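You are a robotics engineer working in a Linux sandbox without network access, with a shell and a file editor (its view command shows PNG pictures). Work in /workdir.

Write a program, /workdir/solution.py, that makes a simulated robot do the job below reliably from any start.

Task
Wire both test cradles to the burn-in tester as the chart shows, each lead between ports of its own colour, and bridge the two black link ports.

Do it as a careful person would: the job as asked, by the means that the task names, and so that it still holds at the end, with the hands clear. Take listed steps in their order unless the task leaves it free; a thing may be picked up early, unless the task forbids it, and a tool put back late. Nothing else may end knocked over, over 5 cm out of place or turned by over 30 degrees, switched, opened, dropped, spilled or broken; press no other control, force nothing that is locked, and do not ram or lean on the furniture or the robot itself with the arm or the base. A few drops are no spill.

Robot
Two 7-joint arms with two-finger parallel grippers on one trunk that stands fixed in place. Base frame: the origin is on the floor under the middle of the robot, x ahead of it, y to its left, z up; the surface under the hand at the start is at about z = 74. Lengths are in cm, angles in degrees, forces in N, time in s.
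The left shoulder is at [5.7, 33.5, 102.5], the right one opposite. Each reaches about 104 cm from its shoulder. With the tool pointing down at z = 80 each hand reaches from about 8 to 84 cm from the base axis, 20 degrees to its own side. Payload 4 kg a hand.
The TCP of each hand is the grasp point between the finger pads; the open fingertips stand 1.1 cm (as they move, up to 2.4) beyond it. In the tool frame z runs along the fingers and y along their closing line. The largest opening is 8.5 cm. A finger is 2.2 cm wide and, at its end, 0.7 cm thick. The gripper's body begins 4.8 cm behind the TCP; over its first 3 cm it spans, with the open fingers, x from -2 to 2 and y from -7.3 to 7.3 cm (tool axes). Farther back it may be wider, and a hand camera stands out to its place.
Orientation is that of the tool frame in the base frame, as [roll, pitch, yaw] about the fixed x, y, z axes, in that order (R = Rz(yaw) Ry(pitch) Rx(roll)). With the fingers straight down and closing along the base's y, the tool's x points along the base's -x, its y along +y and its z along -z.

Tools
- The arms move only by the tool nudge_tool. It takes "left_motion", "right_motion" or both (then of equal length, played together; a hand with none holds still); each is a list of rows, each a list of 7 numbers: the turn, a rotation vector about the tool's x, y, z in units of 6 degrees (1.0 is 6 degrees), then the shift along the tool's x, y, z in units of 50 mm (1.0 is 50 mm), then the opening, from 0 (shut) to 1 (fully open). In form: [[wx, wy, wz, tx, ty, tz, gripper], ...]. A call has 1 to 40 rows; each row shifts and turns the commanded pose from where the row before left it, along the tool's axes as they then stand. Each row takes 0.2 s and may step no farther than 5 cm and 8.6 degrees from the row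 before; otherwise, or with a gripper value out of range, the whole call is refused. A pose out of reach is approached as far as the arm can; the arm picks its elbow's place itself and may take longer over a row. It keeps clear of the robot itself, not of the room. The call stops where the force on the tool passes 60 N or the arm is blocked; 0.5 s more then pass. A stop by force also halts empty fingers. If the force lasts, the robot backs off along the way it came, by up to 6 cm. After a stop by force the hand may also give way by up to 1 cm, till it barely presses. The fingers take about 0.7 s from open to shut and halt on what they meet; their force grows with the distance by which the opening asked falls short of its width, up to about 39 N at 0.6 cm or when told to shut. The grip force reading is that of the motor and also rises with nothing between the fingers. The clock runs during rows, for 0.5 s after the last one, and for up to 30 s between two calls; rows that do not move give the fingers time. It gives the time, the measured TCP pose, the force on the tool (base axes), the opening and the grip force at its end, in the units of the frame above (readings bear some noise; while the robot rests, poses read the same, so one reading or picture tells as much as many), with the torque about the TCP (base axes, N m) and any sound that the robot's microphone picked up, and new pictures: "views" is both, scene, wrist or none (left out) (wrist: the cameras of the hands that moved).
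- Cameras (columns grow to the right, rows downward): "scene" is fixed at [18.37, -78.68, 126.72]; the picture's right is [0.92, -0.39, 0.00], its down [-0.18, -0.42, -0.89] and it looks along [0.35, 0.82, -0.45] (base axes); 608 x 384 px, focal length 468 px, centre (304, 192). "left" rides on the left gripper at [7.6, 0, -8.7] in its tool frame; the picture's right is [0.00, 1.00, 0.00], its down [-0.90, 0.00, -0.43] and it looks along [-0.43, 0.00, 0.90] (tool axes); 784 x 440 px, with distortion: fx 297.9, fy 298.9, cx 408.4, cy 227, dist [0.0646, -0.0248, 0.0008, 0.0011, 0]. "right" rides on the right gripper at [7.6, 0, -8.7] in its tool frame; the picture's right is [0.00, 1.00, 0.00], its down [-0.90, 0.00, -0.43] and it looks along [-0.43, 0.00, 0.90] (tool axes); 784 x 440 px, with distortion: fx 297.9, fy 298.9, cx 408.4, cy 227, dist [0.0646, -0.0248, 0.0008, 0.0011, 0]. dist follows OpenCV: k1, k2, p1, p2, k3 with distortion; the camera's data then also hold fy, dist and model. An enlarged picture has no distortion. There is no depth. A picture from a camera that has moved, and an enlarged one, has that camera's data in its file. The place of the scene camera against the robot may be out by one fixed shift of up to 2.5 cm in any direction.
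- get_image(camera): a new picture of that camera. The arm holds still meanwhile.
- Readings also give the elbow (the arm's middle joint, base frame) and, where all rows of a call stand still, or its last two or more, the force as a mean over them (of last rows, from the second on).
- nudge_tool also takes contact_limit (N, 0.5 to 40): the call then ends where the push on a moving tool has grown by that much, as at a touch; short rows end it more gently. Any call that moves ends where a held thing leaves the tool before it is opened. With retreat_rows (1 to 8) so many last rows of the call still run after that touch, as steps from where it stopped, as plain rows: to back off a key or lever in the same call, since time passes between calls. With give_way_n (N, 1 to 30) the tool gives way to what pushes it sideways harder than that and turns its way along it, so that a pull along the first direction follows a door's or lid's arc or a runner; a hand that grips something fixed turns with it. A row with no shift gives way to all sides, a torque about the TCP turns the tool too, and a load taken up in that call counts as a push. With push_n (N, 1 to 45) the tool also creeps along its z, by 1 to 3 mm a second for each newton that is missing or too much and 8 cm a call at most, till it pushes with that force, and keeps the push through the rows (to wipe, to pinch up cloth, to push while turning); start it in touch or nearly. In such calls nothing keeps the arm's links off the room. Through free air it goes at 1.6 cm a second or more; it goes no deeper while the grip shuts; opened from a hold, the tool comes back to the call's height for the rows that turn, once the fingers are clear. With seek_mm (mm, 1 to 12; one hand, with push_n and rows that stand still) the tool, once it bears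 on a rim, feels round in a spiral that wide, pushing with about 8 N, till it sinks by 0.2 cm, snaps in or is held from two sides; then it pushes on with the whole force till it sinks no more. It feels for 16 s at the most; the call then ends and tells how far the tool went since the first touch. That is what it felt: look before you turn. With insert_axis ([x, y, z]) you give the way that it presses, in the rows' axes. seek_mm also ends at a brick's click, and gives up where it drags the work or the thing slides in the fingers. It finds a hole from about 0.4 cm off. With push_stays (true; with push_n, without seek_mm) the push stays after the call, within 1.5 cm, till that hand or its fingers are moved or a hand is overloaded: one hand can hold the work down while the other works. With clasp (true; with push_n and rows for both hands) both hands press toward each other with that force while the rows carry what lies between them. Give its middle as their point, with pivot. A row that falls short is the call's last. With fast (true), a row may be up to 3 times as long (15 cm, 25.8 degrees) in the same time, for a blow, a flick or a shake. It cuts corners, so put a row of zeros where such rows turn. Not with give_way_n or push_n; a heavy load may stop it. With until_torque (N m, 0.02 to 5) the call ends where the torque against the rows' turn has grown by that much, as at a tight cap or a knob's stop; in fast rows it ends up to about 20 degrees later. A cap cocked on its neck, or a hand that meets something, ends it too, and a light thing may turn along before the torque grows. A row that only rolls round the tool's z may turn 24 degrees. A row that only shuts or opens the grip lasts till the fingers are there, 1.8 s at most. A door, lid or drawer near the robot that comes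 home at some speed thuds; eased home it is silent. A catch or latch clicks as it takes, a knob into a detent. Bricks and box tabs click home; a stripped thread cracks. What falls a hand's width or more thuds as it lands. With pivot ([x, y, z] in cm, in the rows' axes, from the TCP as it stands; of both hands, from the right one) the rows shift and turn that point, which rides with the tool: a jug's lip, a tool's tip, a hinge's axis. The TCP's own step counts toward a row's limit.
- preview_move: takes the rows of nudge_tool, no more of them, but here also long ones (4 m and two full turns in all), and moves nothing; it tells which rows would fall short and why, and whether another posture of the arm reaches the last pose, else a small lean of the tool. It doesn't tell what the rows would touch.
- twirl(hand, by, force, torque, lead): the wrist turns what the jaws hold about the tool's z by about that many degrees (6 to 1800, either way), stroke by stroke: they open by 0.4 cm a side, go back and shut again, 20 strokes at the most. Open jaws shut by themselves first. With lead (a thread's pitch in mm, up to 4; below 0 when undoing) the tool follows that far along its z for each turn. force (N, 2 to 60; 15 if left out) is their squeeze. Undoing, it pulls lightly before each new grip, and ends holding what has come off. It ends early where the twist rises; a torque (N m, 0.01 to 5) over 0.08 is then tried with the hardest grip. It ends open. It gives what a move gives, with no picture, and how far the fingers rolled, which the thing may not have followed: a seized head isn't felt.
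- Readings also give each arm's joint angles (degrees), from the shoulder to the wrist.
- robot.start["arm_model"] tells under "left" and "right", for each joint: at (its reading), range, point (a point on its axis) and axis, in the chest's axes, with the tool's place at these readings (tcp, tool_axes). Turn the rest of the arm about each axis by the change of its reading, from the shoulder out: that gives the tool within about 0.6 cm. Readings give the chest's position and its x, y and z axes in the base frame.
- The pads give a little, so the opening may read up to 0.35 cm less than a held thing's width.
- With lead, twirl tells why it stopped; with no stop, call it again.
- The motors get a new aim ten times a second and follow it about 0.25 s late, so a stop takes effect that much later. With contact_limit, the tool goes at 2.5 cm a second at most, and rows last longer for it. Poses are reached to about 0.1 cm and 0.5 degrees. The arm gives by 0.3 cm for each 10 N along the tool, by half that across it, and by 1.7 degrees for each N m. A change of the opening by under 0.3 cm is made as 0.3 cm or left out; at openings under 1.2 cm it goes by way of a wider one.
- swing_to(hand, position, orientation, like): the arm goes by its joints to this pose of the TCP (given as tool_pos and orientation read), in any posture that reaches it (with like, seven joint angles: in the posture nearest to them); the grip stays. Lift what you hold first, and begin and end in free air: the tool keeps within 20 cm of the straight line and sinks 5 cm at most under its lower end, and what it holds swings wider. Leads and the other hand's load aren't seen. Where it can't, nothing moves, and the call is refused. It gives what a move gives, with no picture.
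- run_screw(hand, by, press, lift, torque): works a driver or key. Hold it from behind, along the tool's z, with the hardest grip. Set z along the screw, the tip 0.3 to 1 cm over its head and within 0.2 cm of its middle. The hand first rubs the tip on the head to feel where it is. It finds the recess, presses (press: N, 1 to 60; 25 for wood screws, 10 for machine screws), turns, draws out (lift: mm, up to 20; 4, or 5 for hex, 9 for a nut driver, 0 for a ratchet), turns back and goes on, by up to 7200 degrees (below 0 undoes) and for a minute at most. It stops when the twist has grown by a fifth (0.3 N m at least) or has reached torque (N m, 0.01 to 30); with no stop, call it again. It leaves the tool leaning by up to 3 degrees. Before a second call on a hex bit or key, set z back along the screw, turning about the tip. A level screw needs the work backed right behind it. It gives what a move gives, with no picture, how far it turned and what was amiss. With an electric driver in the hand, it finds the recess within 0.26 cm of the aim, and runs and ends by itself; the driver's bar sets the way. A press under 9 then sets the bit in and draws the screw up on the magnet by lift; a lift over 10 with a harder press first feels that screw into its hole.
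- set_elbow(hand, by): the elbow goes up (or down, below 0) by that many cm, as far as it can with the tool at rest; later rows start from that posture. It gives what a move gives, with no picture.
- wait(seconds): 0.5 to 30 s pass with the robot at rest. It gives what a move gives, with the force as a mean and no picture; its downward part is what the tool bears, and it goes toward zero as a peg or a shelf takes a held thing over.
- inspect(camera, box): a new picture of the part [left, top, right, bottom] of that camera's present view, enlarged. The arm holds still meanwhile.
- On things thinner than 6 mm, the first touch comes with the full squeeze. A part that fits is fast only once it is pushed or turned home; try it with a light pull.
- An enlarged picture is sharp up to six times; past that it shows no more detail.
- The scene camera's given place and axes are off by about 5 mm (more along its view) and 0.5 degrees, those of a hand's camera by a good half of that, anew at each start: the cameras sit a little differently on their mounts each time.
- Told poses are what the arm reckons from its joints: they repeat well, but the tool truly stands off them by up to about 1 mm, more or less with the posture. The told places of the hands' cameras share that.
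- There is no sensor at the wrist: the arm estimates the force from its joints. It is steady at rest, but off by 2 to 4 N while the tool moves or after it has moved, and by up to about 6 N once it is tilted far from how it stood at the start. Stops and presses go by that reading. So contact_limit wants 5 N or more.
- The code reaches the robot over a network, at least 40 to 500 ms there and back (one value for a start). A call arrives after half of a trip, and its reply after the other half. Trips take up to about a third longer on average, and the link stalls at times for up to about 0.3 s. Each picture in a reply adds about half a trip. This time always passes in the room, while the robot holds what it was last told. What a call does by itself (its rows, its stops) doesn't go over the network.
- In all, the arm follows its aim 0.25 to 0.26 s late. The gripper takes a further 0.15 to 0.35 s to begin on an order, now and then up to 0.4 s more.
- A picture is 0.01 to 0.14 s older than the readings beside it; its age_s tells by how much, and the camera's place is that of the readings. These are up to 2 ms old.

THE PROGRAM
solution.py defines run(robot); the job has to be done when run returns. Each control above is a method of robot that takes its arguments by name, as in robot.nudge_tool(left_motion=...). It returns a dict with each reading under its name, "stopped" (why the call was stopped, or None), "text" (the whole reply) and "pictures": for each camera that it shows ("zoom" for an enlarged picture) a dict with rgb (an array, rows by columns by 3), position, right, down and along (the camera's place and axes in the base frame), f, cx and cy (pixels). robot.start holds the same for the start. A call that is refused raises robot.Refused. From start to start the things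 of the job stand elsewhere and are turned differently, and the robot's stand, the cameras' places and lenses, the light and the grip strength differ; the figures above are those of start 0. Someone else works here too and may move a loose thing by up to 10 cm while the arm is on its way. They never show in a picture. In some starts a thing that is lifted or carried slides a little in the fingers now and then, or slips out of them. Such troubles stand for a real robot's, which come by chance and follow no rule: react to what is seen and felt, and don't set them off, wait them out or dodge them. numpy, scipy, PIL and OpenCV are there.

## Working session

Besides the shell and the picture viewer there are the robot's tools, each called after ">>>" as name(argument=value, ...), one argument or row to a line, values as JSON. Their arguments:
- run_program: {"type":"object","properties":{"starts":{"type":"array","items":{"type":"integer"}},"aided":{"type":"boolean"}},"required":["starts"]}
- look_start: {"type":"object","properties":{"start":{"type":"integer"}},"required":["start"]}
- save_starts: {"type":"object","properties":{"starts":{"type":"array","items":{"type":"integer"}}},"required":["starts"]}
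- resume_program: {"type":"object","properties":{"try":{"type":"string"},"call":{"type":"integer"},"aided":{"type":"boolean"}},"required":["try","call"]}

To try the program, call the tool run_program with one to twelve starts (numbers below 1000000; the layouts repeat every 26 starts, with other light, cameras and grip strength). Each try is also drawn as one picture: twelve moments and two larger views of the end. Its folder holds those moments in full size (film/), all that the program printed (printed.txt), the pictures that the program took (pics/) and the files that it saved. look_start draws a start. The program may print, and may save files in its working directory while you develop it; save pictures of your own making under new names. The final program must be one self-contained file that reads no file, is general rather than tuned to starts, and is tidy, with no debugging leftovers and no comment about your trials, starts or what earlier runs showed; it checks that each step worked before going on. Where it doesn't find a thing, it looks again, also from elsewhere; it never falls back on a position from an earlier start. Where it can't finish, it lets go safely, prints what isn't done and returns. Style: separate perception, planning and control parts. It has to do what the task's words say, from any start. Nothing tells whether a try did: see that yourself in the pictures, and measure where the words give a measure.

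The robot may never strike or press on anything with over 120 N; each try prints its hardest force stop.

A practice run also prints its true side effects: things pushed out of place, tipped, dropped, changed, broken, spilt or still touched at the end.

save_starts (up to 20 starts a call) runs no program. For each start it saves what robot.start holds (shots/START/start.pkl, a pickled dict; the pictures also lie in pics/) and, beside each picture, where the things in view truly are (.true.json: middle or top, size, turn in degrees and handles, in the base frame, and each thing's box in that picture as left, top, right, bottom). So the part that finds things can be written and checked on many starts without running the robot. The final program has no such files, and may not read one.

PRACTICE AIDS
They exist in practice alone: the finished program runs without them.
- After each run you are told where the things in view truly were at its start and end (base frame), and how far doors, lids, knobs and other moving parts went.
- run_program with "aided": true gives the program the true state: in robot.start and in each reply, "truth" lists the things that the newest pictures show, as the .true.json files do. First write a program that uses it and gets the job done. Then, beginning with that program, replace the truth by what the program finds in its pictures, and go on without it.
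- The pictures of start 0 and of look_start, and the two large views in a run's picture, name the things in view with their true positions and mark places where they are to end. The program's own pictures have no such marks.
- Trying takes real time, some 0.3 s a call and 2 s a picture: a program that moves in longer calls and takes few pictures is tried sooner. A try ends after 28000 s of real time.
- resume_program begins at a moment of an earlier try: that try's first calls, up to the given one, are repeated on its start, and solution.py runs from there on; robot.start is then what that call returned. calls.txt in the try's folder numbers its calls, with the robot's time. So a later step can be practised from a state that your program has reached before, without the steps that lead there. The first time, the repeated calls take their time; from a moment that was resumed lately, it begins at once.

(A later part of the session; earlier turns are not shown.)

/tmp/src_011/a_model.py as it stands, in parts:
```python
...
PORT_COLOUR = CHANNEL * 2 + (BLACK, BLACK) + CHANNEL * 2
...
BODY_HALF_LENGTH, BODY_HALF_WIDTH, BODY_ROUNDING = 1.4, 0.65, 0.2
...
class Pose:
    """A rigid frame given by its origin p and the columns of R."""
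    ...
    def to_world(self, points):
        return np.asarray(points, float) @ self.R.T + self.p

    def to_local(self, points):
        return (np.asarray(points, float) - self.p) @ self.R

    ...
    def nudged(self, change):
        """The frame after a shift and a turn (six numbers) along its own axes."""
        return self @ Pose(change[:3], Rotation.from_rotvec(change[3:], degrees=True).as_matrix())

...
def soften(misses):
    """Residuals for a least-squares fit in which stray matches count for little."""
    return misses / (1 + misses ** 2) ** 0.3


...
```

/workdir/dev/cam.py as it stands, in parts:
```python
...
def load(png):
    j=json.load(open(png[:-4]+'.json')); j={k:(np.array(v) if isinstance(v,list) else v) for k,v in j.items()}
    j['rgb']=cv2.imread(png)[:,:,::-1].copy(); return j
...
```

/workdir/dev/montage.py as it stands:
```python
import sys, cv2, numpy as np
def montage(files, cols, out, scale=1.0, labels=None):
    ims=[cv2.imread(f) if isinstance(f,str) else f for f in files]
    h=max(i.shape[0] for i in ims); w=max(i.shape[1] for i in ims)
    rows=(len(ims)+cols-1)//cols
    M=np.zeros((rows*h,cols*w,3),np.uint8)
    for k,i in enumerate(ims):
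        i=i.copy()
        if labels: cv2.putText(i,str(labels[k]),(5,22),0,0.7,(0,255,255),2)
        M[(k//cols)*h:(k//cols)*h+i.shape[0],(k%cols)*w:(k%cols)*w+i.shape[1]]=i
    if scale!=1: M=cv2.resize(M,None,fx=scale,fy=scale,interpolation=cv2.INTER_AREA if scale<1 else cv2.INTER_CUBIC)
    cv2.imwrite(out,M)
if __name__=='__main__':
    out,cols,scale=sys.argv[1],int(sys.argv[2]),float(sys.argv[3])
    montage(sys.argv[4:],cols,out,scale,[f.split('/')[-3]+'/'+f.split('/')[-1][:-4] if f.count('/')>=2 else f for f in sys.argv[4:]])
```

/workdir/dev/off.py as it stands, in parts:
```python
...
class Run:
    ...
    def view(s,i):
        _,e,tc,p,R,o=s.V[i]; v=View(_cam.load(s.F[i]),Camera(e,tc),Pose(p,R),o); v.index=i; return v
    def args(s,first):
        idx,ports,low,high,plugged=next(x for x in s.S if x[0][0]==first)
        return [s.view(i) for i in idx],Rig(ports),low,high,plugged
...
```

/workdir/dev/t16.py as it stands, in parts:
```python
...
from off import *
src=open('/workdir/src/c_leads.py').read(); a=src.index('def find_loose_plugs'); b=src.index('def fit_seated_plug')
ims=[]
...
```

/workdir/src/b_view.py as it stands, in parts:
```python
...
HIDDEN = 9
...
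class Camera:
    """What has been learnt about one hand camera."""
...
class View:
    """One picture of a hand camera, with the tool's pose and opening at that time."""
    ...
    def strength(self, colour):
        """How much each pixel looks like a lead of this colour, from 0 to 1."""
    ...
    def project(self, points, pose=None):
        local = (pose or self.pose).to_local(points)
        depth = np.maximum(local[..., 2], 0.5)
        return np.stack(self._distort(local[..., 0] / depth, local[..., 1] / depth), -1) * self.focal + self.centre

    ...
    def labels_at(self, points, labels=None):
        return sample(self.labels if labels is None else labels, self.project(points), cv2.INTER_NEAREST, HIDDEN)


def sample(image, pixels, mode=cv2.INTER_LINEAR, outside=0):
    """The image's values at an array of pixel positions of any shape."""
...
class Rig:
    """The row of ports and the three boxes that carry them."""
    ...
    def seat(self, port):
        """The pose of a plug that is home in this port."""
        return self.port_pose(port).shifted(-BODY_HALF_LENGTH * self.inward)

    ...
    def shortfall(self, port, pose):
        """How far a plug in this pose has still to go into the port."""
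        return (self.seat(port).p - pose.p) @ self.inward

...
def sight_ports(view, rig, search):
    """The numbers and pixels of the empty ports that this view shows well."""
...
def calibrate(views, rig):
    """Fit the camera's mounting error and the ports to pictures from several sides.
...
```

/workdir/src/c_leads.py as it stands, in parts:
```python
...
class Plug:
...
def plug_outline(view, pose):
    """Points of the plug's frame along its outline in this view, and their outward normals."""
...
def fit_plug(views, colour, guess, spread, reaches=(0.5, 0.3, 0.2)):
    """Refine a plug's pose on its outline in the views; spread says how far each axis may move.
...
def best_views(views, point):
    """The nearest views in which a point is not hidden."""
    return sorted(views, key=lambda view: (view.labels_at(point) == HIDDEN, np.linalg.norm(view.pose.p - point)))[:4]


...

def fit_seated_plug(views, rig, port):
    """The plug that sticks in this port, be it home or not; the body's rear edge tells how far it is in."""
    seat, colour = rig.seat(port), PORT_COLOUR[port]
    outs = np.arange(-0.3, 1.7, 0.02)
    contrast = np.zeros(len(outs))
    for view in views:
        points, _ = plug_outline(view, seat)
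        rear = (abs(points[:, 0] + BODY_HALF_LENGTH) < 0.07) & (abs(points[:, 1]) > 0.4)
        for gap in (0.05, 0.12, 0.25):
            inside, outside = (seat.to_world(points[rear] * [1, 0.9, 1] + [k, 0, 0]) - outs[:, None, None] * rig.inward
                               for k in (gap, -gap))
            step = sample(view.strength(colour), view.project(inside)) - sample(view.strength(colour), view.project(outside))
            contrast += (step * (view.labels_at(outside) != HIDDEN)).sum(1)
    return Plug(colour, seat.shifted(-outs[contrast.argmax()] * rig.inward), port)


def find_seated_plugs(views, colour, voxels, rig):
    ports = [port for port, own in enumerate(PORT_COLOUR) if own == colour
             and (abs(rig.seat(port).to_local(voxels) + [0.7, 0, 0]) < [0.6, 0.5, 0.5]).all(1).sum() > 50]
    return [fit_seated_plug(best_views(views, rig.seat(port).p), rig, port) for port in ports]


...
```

View /workdir/view/m1.png

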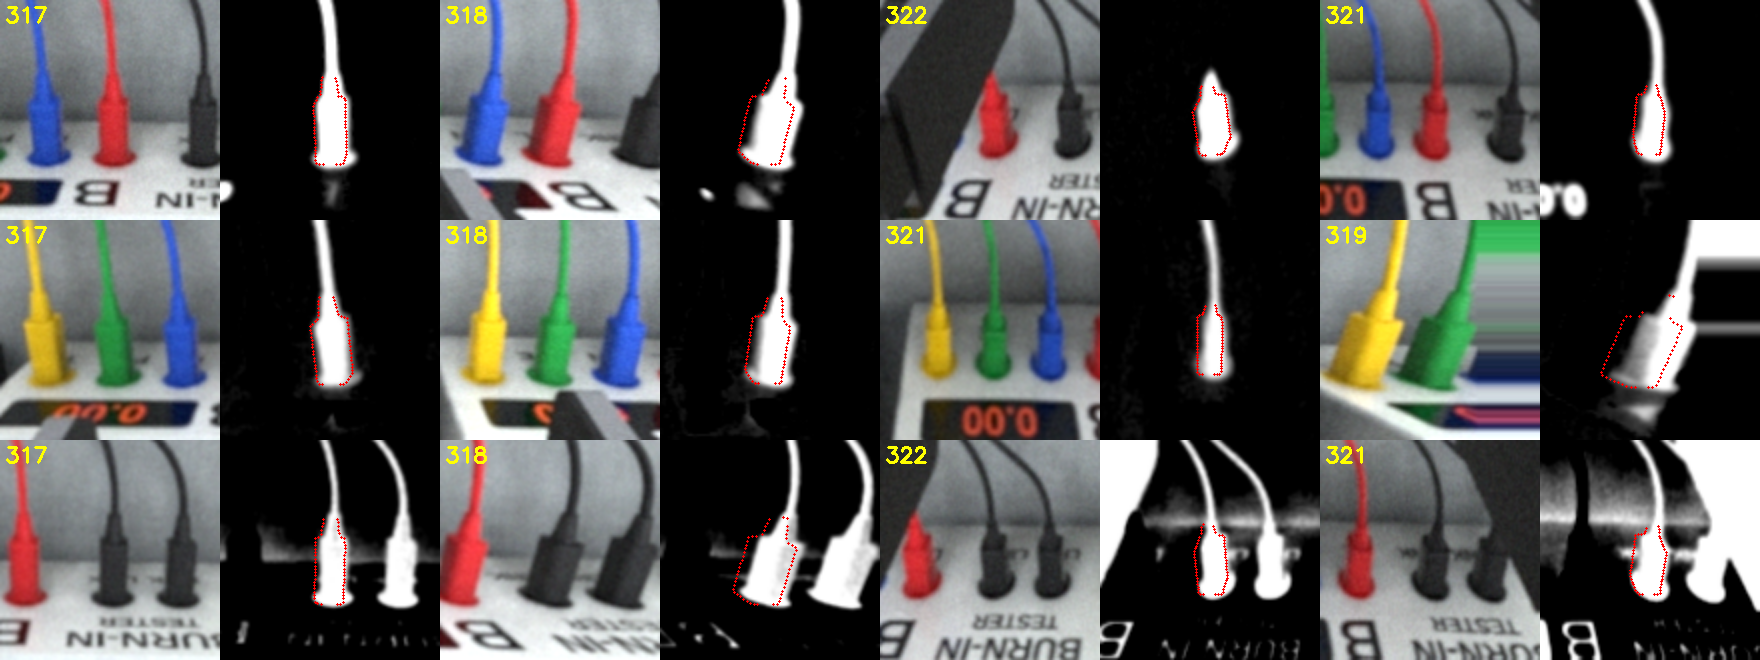

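```bash
cd /workdir/dev; cat > t18.py <<'E'
import off
from off import *
# recalibrate the right camera with and without plugged ports; lateral misses of seated plugs in a late survey
import re
_sp=sight_ports
def lateral(views,rig):
    out=[]
    for port in (10,11,12,13,14,15,16,17):
        for v in best_views(views,rig.seat(port).p)[:3]:
            p,q=fit_plug([v],PORT_COLOUR[port],rig.seat(port),np.array([.01,.5,.01,.1,.1,.1]))
            if q>0.3: out.append(rig.seat(port).to_local(p.p)[1])
    return np.array(out)
for n in sys.argv[1:]:
    R=Run(n); sc=[s for s in R.S if s[2][1]-np.mean(s[1][:,1])<-30]; first=sc[0][0][0]
    for variant in (0,1):
        cam=Camera(np.zeros(6),R.V[first][2]); vs=[]
        for i in range(first-8,first): _,e,tc,p,Rm,o=R.V[i]; vs.append(View(off._cam.load(R.F[i]),cam,Pose(p,Rm),o))
        def sp(view,rig,search):
            ports,px=_sp(view,rig,search); k=[j for j,q in enumerate(ports) if q>=10 or not variant]
            return [ports[j] for j in k],px[k]
        off.sight_ports=sp
        e,rig,sup=calibrate(vs,Rig(R.S[0][1])); cam.mount_error=e
        late=[View(off._cam.load(R.F[i]),cam,Pose(*R.V[i][3:5]),R.V[i][5]) for i in sc[-1][0]]
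        m=lateral(late,rig); print(n[-3:],variant,e,rig.frame.p,sup[6:],'lateral rms %.2f n %d'%(np.sqrt((m**2).mean()),len(m)))
E
python t18.py 013_start120 013_start119 013_start128 013_start123; grep -h CAL ../runs/013*/log.txt | cut -c1-75
```

```text
120 0 [-0.11  0.01  0.47 -0.07  0.24 -0.51] [64.5  -1.61 74.  ] [0 3 4 4 4 4 5 5 6 6 4 4] lateral rms 0.32 n 24
120 1 [-0.18 -0.08  0.43 -0.24  0.27 -0.49] [64.52 -1.7  74.  ] [0 0 0 0 4 4 5 5 6 6 4 4] lateral rms 0.33 n 24
119 0 [-0.1  -0.3  -0.63 -0.22  0.26  0.35] [69.5   3.49 74.  ] [2 3 4 4 5 4 5 5 7 6 5 3] lateral rms 0.05 n 24
119 1 [-0.07 -0.3  -0.6  -0.22  0.24  0.31] [69.5   3.64 74.  ] [0 0 0 0 5 4 5 5 7 6 5 3] lateral rms 0.04 n 24
128 0 [ 0.14  0.14 -0.25 -0.19  0.37  0.02] [69.51  8.47 74.  ] [2 3 4 4 5 4 5 5 6 6 5 5] lateral rms 0.03 n 24
128 1 [ 0.15  0.14 -0.24 -0.15  0.36  0.01] [69.5  8.5 74. ] [0 0 0 0 5 4 5 5 6 6 5 5] lateral rms 0.03 n 24
123 0 [-0.25  0.24  0.6  -0.24 -0.03 -0.18] [69.5   3.57 74.  ] [0 2 4 4 4 3 4 5 6 6 5 4] lateral rms 0.07 n 24
123 1 [-0.22  0.22  0.61 -0.27 -0.08 -0.21] [69.5   3.55 74.  ] [0 0 0 0 4 3 4 5 6 6 5 4] lateral rms 0.06 n 24
CAL [0.24, -0.15, -0.11, -0.38, 0.05, 0.02] [69.61, 8.56, 74.01] [3, 4, 6, 
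CAL [-0.09, 0.22, -0.27, 0.11, 0.36, -0.02] [69.56, 8.39, 73.99] [0, 0, 0, 
CAL [-0.01, -0.28, 0.09, -0.16, 0.13, 0.44] [69.42, 8.5, 74.0] [4, 4, 6, 6,
CAL [-0.04, -0.05, -0.02, 0.08, 0.46, -0.15] [69.5, 8.44, 74.0] [0, 0, 0, 1
CAL [0.01, -0.08, 0.56, -0.14, 0.09, 0.06] [69.53, 3.24, 74.0] [3, 4, 5, 6,
CAL [-0.1, -0.3, -0.63, -0.22, 0.26, 0.35] [69.5, 3.49, 74.0] [0, 0, 0, 1, 
CAL [0.24, 0.08, -0.12, -0.03, -0.32, 0.13] [64.59, -1.44, 74.0] [4, 4, 6, 
CAL [-0.11, 0.01, 0.47, -0.07, 0.24, -0.51] [64.5, -1.61, 74.0] [0, 0, 0, 0
CAL [0.09, -0.33, 0.68, 0.08, 0.19, 0.18] [64.52, -1.79, 73.99] [3, 4, 4, 6
CAL [-0.03, -0.12, 0.16, -0.22, 0.16, -0.02] [64.45, -1.47, 73.99] [0, 0, 0
CAL [0.12, -0.01, -0.03, -0.18, 0.11, -0.11] [64.39, -1.57, 74.0] [4, 4, 6,
CAL [0.53, -0.17, -0.3, 0.02, 0.23, -0.06] [64.42, -1.68, 73.99] [0, 0, 0, 
CAL [-0.02, 0.16, -0.17, 0.22, 0.02, -0.03] [69.56, 3.54, 74.0] [4, 4, 6, 6
CAL [-0.25, 0.24, 0.6, -0.24, -0.03, -0.18] [69.5, 3.57, 74.0] [0, 0, 0, 0,
CAL [-0.15, 0.0, 0.19, -0.08, -0.03, -0.23] [69.44, 8.4, 73.99] [4, 4, 6, 6
CAL [-0.4, -0.04, -0.49, 0.06, -0.22, 0.09] [69.49, 8.42, 74.0] [0, 0, 0, 1
CAL [0.09, 0.34, 0.41, -0.11, 0.12, 0.07] [64.57, 3.38, 74.0] [4, 4, 6, 7, 
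CAL [-0.13, 0.13, 0.16, 0.17, 0.07, 0.09] [64.52, 3.45, 74.0] [0, 0, 0, 0, 
CAL [0.06, 0.03, -0.0, 0.2, -0.03, -0.2] [64.49, -1.62, 74.0] [4, 4, 6, 6, 
CAL [0.1, -0.23, -0.24, 0.03, 0.12, -0.37] [64.55, -1.47, 74.0] [0, 0, 0, 1
CAL [0.3, -0.51, 0.35, 0.05, -0.54, 0.18] [69.46, 8.25, 74.01] [3, 4, 4, 6,
CAL [-0.02, -0.13, 0.21, 0.14, 0.23, -0.25] [69.51, 8.56, 74.0] [0, 0, 0, 0
CAL [-0.16, 0.1, 0.32, 0.26, 0.08, -0.08] [69.57, 8.3, 73.99] [3, 4, 6, 6, 
CAL [0.14, 0.14, -0.25, -0.19, 0.37, 0.02] [69.51, 8.47, 74.0] [0, 0, 0, 1,
```

```bash
cd /workdir/dev; cat > t19.py <<'E'
from off import *
n=sys.argv[1]; R=Run(n); sc=[s for s in R.S if s[2][1]-np.mean(s[1][:,1])<-30]; rig=Rig(sc[0][1]); print(rig.ports[7:,1], rig.yaw)
for i in list(range(sc[0][0][0]-8,sc[0][0][0]))+sc[0][0]+sc[2][0]:
    v=R.view(i); ports,px=sight_ports(v,rig,1.0)
    print(i,v.tool.p,' '.join('%d:%.1f,%.1f'%(k,*(q-v.project(rig.ports[k]))) for k,q in zip(ports,px) if k>=10))
for s in (sc[6],sc[12],sc[-1]):
  for i in s[0]:
    v=R.view(i); out=[]
    for port in (8,10,11,12,13,14,15,16,17):
        if v.labels_at(rig.seat(port).p)!=PORT_COLOUR[port]: continue
        p,q=fit_plug([v],PORT_COLOUR[port],rig.seat(port),np.array([.01,.5,.01,.1,.1,.1]))
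        if q>0.3: out.append('%d:%.2f'%(port,rig.seat(port).to_local(p.p)[1]))
    print(i,v.tool.p,*out)
E
python t19.py 013_start120; cat ../runs/013_start120/pics/$(ls ../runs/013_start120/pics | grep right.json | sed -n 5p)
```

```text
[  3.94  -0.13  -3.13  -7.12 -10.11 -13.11 -16.11 -22.61 -25.61 -28.61 -31.61] -0.05266629097274834
151 [ 54.55 -19.4   88.03] 10:2.5,1.0 11:1.6,0.6 12:1.0,0.2 13:0.2,-0.2 14:-1.2,-0.5 15:-2.2,-0.8 16:-3.1,-1.0 17:-4.2,-1.2
152 [ 55.51 -10.39  87.03] 10:2.7,-0.2 11:1.4,-0.2 12:0.5,-0.3 13:-0.3,-0.3 14:-1.5,-0.3 15:-2.0,-0.4
153 [ 55.54 -23.45  86.94] 12:1.3,0.9 13:0.7,0.5 14:-0.9,-0.3 15:-1.6,-0.7 16:-2.6,-1.2 17:-4.0,-1.9
154 [ 57.63 -19.42  88.05] 14:0.7,-1.8 15:-0.1,-2.4 16:-0.8,-2.9 17:-1.5,-3.2
155 [ 57.59 -19.45  87.97] 10:3.3,0.9 11:2.4,0.6 12:1.6,0.7 13:0.6,0.5
156 [ 59.53 -25.38  83.02] 10:11.1,4.9 14:2.0,2.3 15:0.3,1.6 16:-1.3,1.0
157 [ 59.63 -13.44  82.96] 11:2.0,2.5 12:0.5,2.0 13:-1.2,1.4 17:-8.9,-1.3
158 [56.55 -3.44 84.98] 10:-1.6,-0.2 14:-7.6,-2.0 15:-8.7,-2.4 16:-9.5,-2.7
159 [58.52 -3.93 93.95] 10:1.2,-0.1
160 [ 57.47 -23.47  94.07] 13:2.5,-0.7 14:2.1,-0.8 15:2.0,-0.8 16:2.0,-0.9
161 [ 59.42 -43.    94.01] 
162 [ 43.45 -33.87  94.03] 14:2.8,0.2 15:2.6,0.0 16:2.5,-0.2 17:2.3,-0.4
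163 [ 41.57 -14.17  93.97] 10:2.2,-0.2 11:2.1,-0.3 12:2.0,-0.4 13:2.0,-0.5 14:2.1,-0.6 15:2.1,-0.7
164 [43.46  5.33 94.07] 
171 [ 43.45 -33.76  93.99] 14:3.1,0.0 15:2.9,-0.2 16:2.7,-0.4 17:2.5,-0.6
172 [ 41.58 -14.29  94.06] 10:2.3,-0.5 11:2.0,-0.8 12:2.0,-1.0 13:2.1,-1.0 14:2.3,-1.2 15:2.3,-1.3
173 [43.56  5.35 94.08] 
174 [58.52 -4.   93.99] 10:1.5,-0.2
175 [ 57.5  -23.4   94.02] 13:2.4,-0.4 14:2.1,-0.4 15:1.9,-0.4 16:2.0,-0.5
176 [ 59.38 -42.93  93.99] 
204 [ 57.42 -23.38  94.  ] 8:0.44 13:0.25 17:0.16
205 [ 59.43 -43.09  93.99] 13:0.64 17:0.34
206 [ 43.39 -33.83  93.95] 17:0.30
207 [ 41.51 -14.18  94.  ] 8:0.36 13:0.20
208 [43.41  5.35 94.  ] 8:0.18
209 [58.51 -3.98 94.05] 8:0.16 13:0.10 17:0.28
255 [58.52 -3.99 94.01] 8:0.20 11:0.15 13:0.14 15:0.28 17:0.33
256 [ 57.52 -23.41  93.95] 8:0.49 11:0.37 13:0.29 15:0.23 17:0.21
257 [ 59.41 -43.06  93.94] 13:0.63 15:0.46 17:0.38
258 [ 43.47 -33.74  93.97] 15:0.40 17:0.33
259 [ 41.4  -14.28  94.06] 8:0.38 11:0.33 13:0.22 15:0.26
260 [43.59  5.37 94.03] 8:0.22
910 [58.56 -3.9  93.97] 8:0.22 10:0.16 11:0.13 12:0.18 13:0.13 14:0.23 15:0.25 16:0.36 17:0.33
911 [ 57.49 -23.44  94.03] 8:0.44 10:0.39 11:0.37 12:0.31 13:0.29 14:0.27 15:0.24 16:0.22 17:0.21
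912 [ 59.47 -43.03  93.99] 12:0.69 13:0.67 14:0.57 15:0.51 16:0.44 17:0.42
913 [ 43.49 -33.72  93.91] 14:0.45 15:0.47 16:0.41 17:0.38
914 [ 41.51 -14.2   93.95] 8:0.30 10:0.33 11:0.30 12:0.29 13:0.19 14:0.25 15:0.19
915 [43.55  5.27 94.13] 8:0.22 10:0.19
{"position": [34.65, -14.35, 103.36], "right": [0.0, 1.0, 0.0026], "down": [0.9362, -0.0009, 0.3514], "along": [0.3514, 0.0025, -0.9362], "f": 297.9, "cx": 408.4, "cy": 227.0, "fy": 298.9, "dist": [0.0646, -0.0248, 0.0008, 0.0011, 0], "model": "radial", "age_s": 0.044}
```

```bash
cd /workdir/dev; cat > t20.py <<'E'
import off
from off import *
# residuals of calibration + first survey views, plain and with lens terms
def go(n,hand,verbose):
    R=Run(n); sc=[s for s in R.S if (s[2][1]-np.mean(s[1][:,1])<-30)==(hand=='r')]; rig=Rig(sc[0][1]); first=sc[0][0][0]
    cam=Camera(R.V[first][1],R.V[first][2]); idx=list(range(first-8,first))+sc[0][0]
    vs=[View(off._cam.load(R.F[i]),cam,Pose(*R.V[i][3:5]),R.V[i][5]) for i in idx]; S=[]
    for i,v in zip(idx,vs):
        ports,px=sight_ports(v,rig,0.8); k=[j for j,q in enumerate(ports) if q>=10 or hand=='l']; S.append(([ports[j] for j in k],px[k]))
        if verbose: print(i,v.tool.p,' '.join('%d:%.1f,%.1f'%(k,*(q-v.project(rig.ports[k]))) for k,q in zip(*S[-1])))
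    f0,c0=vs[0].focal.copy(),vs[0].centre.copy()
    def res(x,lens):
        out=[]
        for v,(ports,px) in zip(vs,S):
            v.focal=f0*(1+lens*x[12]/100); v.centre=c0+lens*x[13:15]
            P=rig.frame.nudged(x[6:12]).to_world(rig.frame.to_local(rig.ports[ports]))
            out.append((v.project(P,v.told.nudged(x[:6]))-px).ravel())
        return np.concatenate(out)
    x0=np.r_[cam.mount_error,np.zeros(9)]; sp=np.array([.3]*3+[.4]*3+[1,1,.02,.05,.01,1,2,5,5]); txt='%s%s was %.2f'%(n[-3:],hand,np.sqrt((res(x0,0)**2).mean()))
    for lens in (0,1):
        x=least_squares(lambda x:np.r_[soften(res(x,lens)/.8),x/sp],x0).x; r=res(x,lens); txt+=' | %.2f %s'%(np.sqrt((r**2).mean()),np.r_[x[:6],x[6:8],x[12:]] if lens else np.r_[x[:8]])
    print(txt)
go('013_start120','r',1)
for n,h in (('013_start120','l'),('013_start119','r'),('013_start121','l'),('013_start127','l'),('013_start122','r')): go(n,h,0)
E
python t20.py
```

```text
151 [ 54.55 -19.4   88.03] 10:-0.5,0.3 11:-0.7,0.2 12:-0.7,0.2 13:-0.8,0.1 14:-0.6,0.5 15:-0.8,0.6 16:-0.9,0.7 17:-1.1,0.8
152 [ 55.51 -10.39  87.03] 10:-0.2,-0.6 11:-0.3,-0.6 12:-0.2,-0.6 13:-0.2,-0.6 14:-0.0,-0.3 15:-0.0,-0.3
153 [ 55.54 -23.45  86.94] 12:0.3,-0.0 13:0.1,-0.1 14:-0.2,-0.0 15:-0.2,0.1 16:-0.2,0.2 17:-0.4,0.1
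154 [ 57.63 -19.42  88.05] 14:0.4,-1.5 15:0.3,-1.6 16:0.2,-1.6 17:0.2,-1.5
155 [ 57.59 -19.45  87.97] 10:1.3,0.9 11:0.9,0.8 12:0.8,0.9 13:0.5,1.0
156 [ 59.53 -25.38  83.02] 14:0.9,0.5 15:0.4,0.2 16:0.3,-0.1
157 [ 59.63 -13.44  82.96] 11:0.6,0.6 12:0.3,0.5 13:0.0,0.3 17:1.0,-0.4
158 [56.55 -3.44 84.98] 10:-0.3,-0.4 14:-0.1,-0.4 15:-0.0,-0.4
159 [58.52 -3.93 93.95] 10:1.2,-0.1
160 [ 57.47 -23.47  94.07] 13:2.5,-0.7 14:2.1,-0.8 15:2.0,-0.8 16:2.0,-0.9
161 [ 59.42 -43.    94.01] 
162 [ 43.45 -33.87  94.03] 14:2.8,0.2 15:2.6,0.0 16:2.5,-0.2 17:2.3,-0.4
163 [ 41.57 -14.17  93.97] 10:2.2,-0.2 11:2.1,-0.3 12:2.0,-0.4 13:2.0,-0.5 14:2.1,-0.6 15:2.1,-0.7
164 [43.46  5.33 94.07] 
120r was 1.00 | 0.74 [ 0.01 -0.1   0.52 -0.18 -0.24 -0.22 -0.05 -0.05] | 0.70 [ 0.12 -0.18  0.26 -0.23 -0.05 -0.32 -0.03 -0.    1.06  1.98 -0.94]
120l was 0.16 | 0.15 [ 0.24  0.08 -0.11 -0.   -0.32  0.12  0.01  0.  ] | 0.14 [ 0.22  0.08 -0.1   0.04 -0.33  0.13  0.   -0.   -0.07 -0.23 -0.3 ]
119r was 0.33 | 0.25 [-0.08 -0.24 -0.6  -0.1   0.29  0.28  0.01  0.03] | 0.25 [-0.11 -0.23 -0.5   0.06  0.25  0.3   0.01  0.03 -0.52 -0.54 -0.69]
121l was 0.36 | 0.31 [ 0.11 -0.33  0.7   0.1   0.14  0.22 -0.01  0.  ] | 0.31 [ 0.11 -0.34  0.7   0.17  0.14  0.22 -0.01  0.01 -0.05  0.07 -0.47]
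127l was 0.86 | 0.78 [ 0.23 -0.53  0.34  0.   -0.4   0.11 -0.01 -0.03] | 0.73 [ 0.24 -0.57  0.39  0.35 -0.35  0.1  -0.01 -0.02 -0.39  0.3  -2.43]
122r was 0.19 | 0.18 [ 0.53 -0.17 -0.3   0.04  0.23 -0.06  0.01 -0.  ] | 0.18 [ 0.5  -0.14 -0.22  0.11  0.21 -0.05  0.02 -0.01 -0.38 -0.47 -0.07]
```

```bash
cd /workdir; cat > dev/t21.py <<'E'
import os; os.environ['OMP_NUM_THREADS']=os.environ['OPENBLAS_NUM_THREADS']='1'
from off import *
import re,multiprocessing as mp
# seated plug readings: last scene of each hand (all home), also with the rig shifted; and the zoom views after a snap
def job(n):
    cv2.setNumThreads(1); R=Run(n); out={0:[],0.6:[],1.2:[]}; z=[]
    for hand in 'lr':
        sc=[s for s in R.S if (s[2][1]-np.mean(s[1][:,1])<-30)==(hand=='r')]; views,rig,*_=R.args(sc[-1][0][0])
        for sh in out:
            rg=Rig(rig.ports+sh*rig.inward)
            for port in (range(10) if hand=='l' else range(8,18)): out[sh].append(rg.shortfall(port,fit_seated_plug(best_views(views,rg.seat(port).p),rg,port).pose)-sh)
    for l in open(f'/workdir/runs/{n}/log.txt'):
        if l.startswith('SCENE'): rig=Rig(next(s for s in R.S if s[0][0]==int(l.split()[1]))[1])
        if l.startswith('  HOME'): port=int(l.split()[1]); snap=l.split()[3]=='True'
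        if l.startswith('  relaxed'):
            i=int(l.split()[1]); felt=float(l.split()[2])
            if snap and len(z)<18 or felt>0.6: z.append((i,felt,float(l.split()[3]),rig.shortfall(port,fit_seated_plug([R.view(i)],rig,port).pose),snap))
    return n,out,np.array(z)
with mp.Pool(2) as P:
    Z=[]
    for n,out,z in P.map(job,[d.split('/')[-1] for pre in sys.argv[1:] for d in sorted(glob.glob(f'/workdir/runs/{pre}*'))],1):
        print(n[-3:],*['%.2f %.2f %.2f |'%tuple(np.percentile(v,[0,50,100])) for v in out.values()],'zoom old %.2f %.2f new %.2f %.2f'%(*np.percentile(z[z[:,4]>0,2],[0,100]),*np.percentile(z[z[:,4]>0,3],[0,100])),z[z[:,4]==0,:4].round(2).tolist()[:3])
E
python - <<'E'
p='/workdir/src/c_leads.py'; s=open(p).read()
a=s.index('def fit_seated_plug'); b=s.index('def find_seated_plugs')
s=s[:a]+'''def outline_contrast(view, colour, pose, shifts):
    """For each shift along the plug's axes, how well the outline of its rear half lies on edges of its colour."""
    points, normals = plug_outline(view, pose)
    rear = points[:, 0] < 0
    weights = np.where(abs(points[rear, 0] + BODY_HALF_LENGTH) < 0.07, 3.0, 1.0)
    pixels = view.project(pose.to_world(points[rear] + shifts[:, None]))
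    outward = normals[rear] * view.focal[0] / view.pose.to_local(pose.p)[2]
    steps = sum(sample(view.strength(colour), pixels - gap * outward) - sample(view.strength(colour), pixels + gap * outward)
                for gap in (0.05, 0.12, 0.25))
    return (steps * (sample(view.labels, pixels, cv2.INTER_NEAREST, HIDDEN) != HIDDEN)) @ weights


def fit_seated_plug(views, rig, port):
    """The plug that sticks in this port, be it home or not; each view may be a little off to the side."""
    seat, colour = rig.seat(port), PORT_COLOUR[port]
    asides = np.outer(np.arange(-0.7, 0.71, 0.05), [0, 1, 0])
    outs = np.outer(np.arange(-0.3, 1.7, 0.02), [-1, 0, 0])
    contrast = 0
    for view in views:
        aside = asides[outline_contrast(view, colour, seat, asides).argmax()]
        contrast += outline_contrast(view, colour, seat, outs + aside)
    return Plug(colour, Pose(seat.to_world(outs[contrast.argmax()]), seat.R), port)


'''+s[b:]
open(p,'w').write(s)
E
cd dev; python t21.py 013 011_start107 011_start115 011_start112
```

```text
117 -0.02 0.03 0.10 | -0.06 0.01 0.06 | -0.06 0.02 0.08 | zoom old -0.06 0.20 new -0.20 0.30 []
118 -0.02 0.06 0.10 | -0.04 0.03 0.08 | -0.04 0.04 0.08 | zoom old 0.00 0.50 new -0.04 0.30 []
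119 -0.06 0.00 0.10 | -0.12 -0.02 0.06 | -0.12 -0.02 0.06 | zoom old 0.00 0.90 new 0.00 0.58 [[100.0, 0.69, 1.08, 0.86], [102.0, 0.76, 1.1, 0.98], [104.0, 0.69, 1.04, 0.94]]
120 -0.06 0.04 0.20 | -0.06 0.04 0.20 | -0.08 0.03 0.20 | zoom old 0.04 0.42 new -0.06 0.56 []
121 -0.06 0.01 0.12 | -0.06 0.00 0.08 | -0.06 0.00 0.06 | zoom old -0.02 0.20 new -0.08 0.54 []
122 -0.04 0.04 0.10 | -0.04 0.02 0.08 | -0.04 0.02 0.08 | zoom old -0.02 0.12 new -0.02 0.74 []
123 0.00 0.02 0.10 | -0.06 0.00 0.08 | -0.14 0.01 0.08 | zoom old 0.04 0.32 new 0.00 0.42 []
124 -0.02 0.02 0.10 | -0.04 -0.00 0.08 | -0.06 0.00 0.08 | zoom old 0.02 0.56 new -0.08 0.90 []
125 0.00 0.06 0.14 | -0.02 0.04 0.16 | -0.02 0.03 0.16 | zoom old -0.02 0.44 new -0.02 0.50 []
126 -0.04 0.02 0.06 | -0.06 -0.01 0.06 | -0.06 0.01 0.06 | zoom old 0.00 0.50 new -0.04 0.40 []
127 -0.02 0.06 0.24 | -0.02 0.04 0.24 | -0.02 0.04 0.24 | zoom old 0.00 0.34 new 0.02 0.86 []
128 -0.02 0.02 0.10 | -0.04 0.00 0.08 | -0.08 0.00 0.08 | zoom old 0.04 0.34 new -0.10 0.22 []
107 -0.10 0.02 0.12 | -0.10 0.01 0.08 | -0.10 0.01 0.08 | zoom old 0.06 0.30 new 0.04 0.38 [[133.0, 0.86, 0.94, 0.8], [300.0, 0.95, 0.86, 0.96]]
115 -0.06 0.02 0.08 | -0.08 0.00 0.04 | -0.10 -0.00 0.06 | zoom old -0.02 1.06 new -0.30 0.44 [[230.0, 0.75, 0.82, 0.94]]
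112 -0.04 0.04 0.10 | -0.04 0.02 0.08 | -0.04 0.02 0.06 | zoom old -0.04 0.22 new 0.00 0.22 []
```

```bash
cd /workdir; ls; wc -l src/*.py; cat dev/build.sh
```

```text
dev
pics
runs
shots
solution.py
src
start0
view
  156 src/a_model.py
  240 src/b_view.py
  317 src/c_leads.py
  465 src/d_plan.py
   83 src/e_arm.py
  381 src/f_job.py
 1642 total
#!/bin/bash
cd /workdir
if [ "$1" = final ]; then cat src/*.py > solution.py; else cat src/*.py dev/hooks.py $1 > solution.py; fi
python -c "compile(open('/workdir/solution.py').read(),'s','exec')"
```

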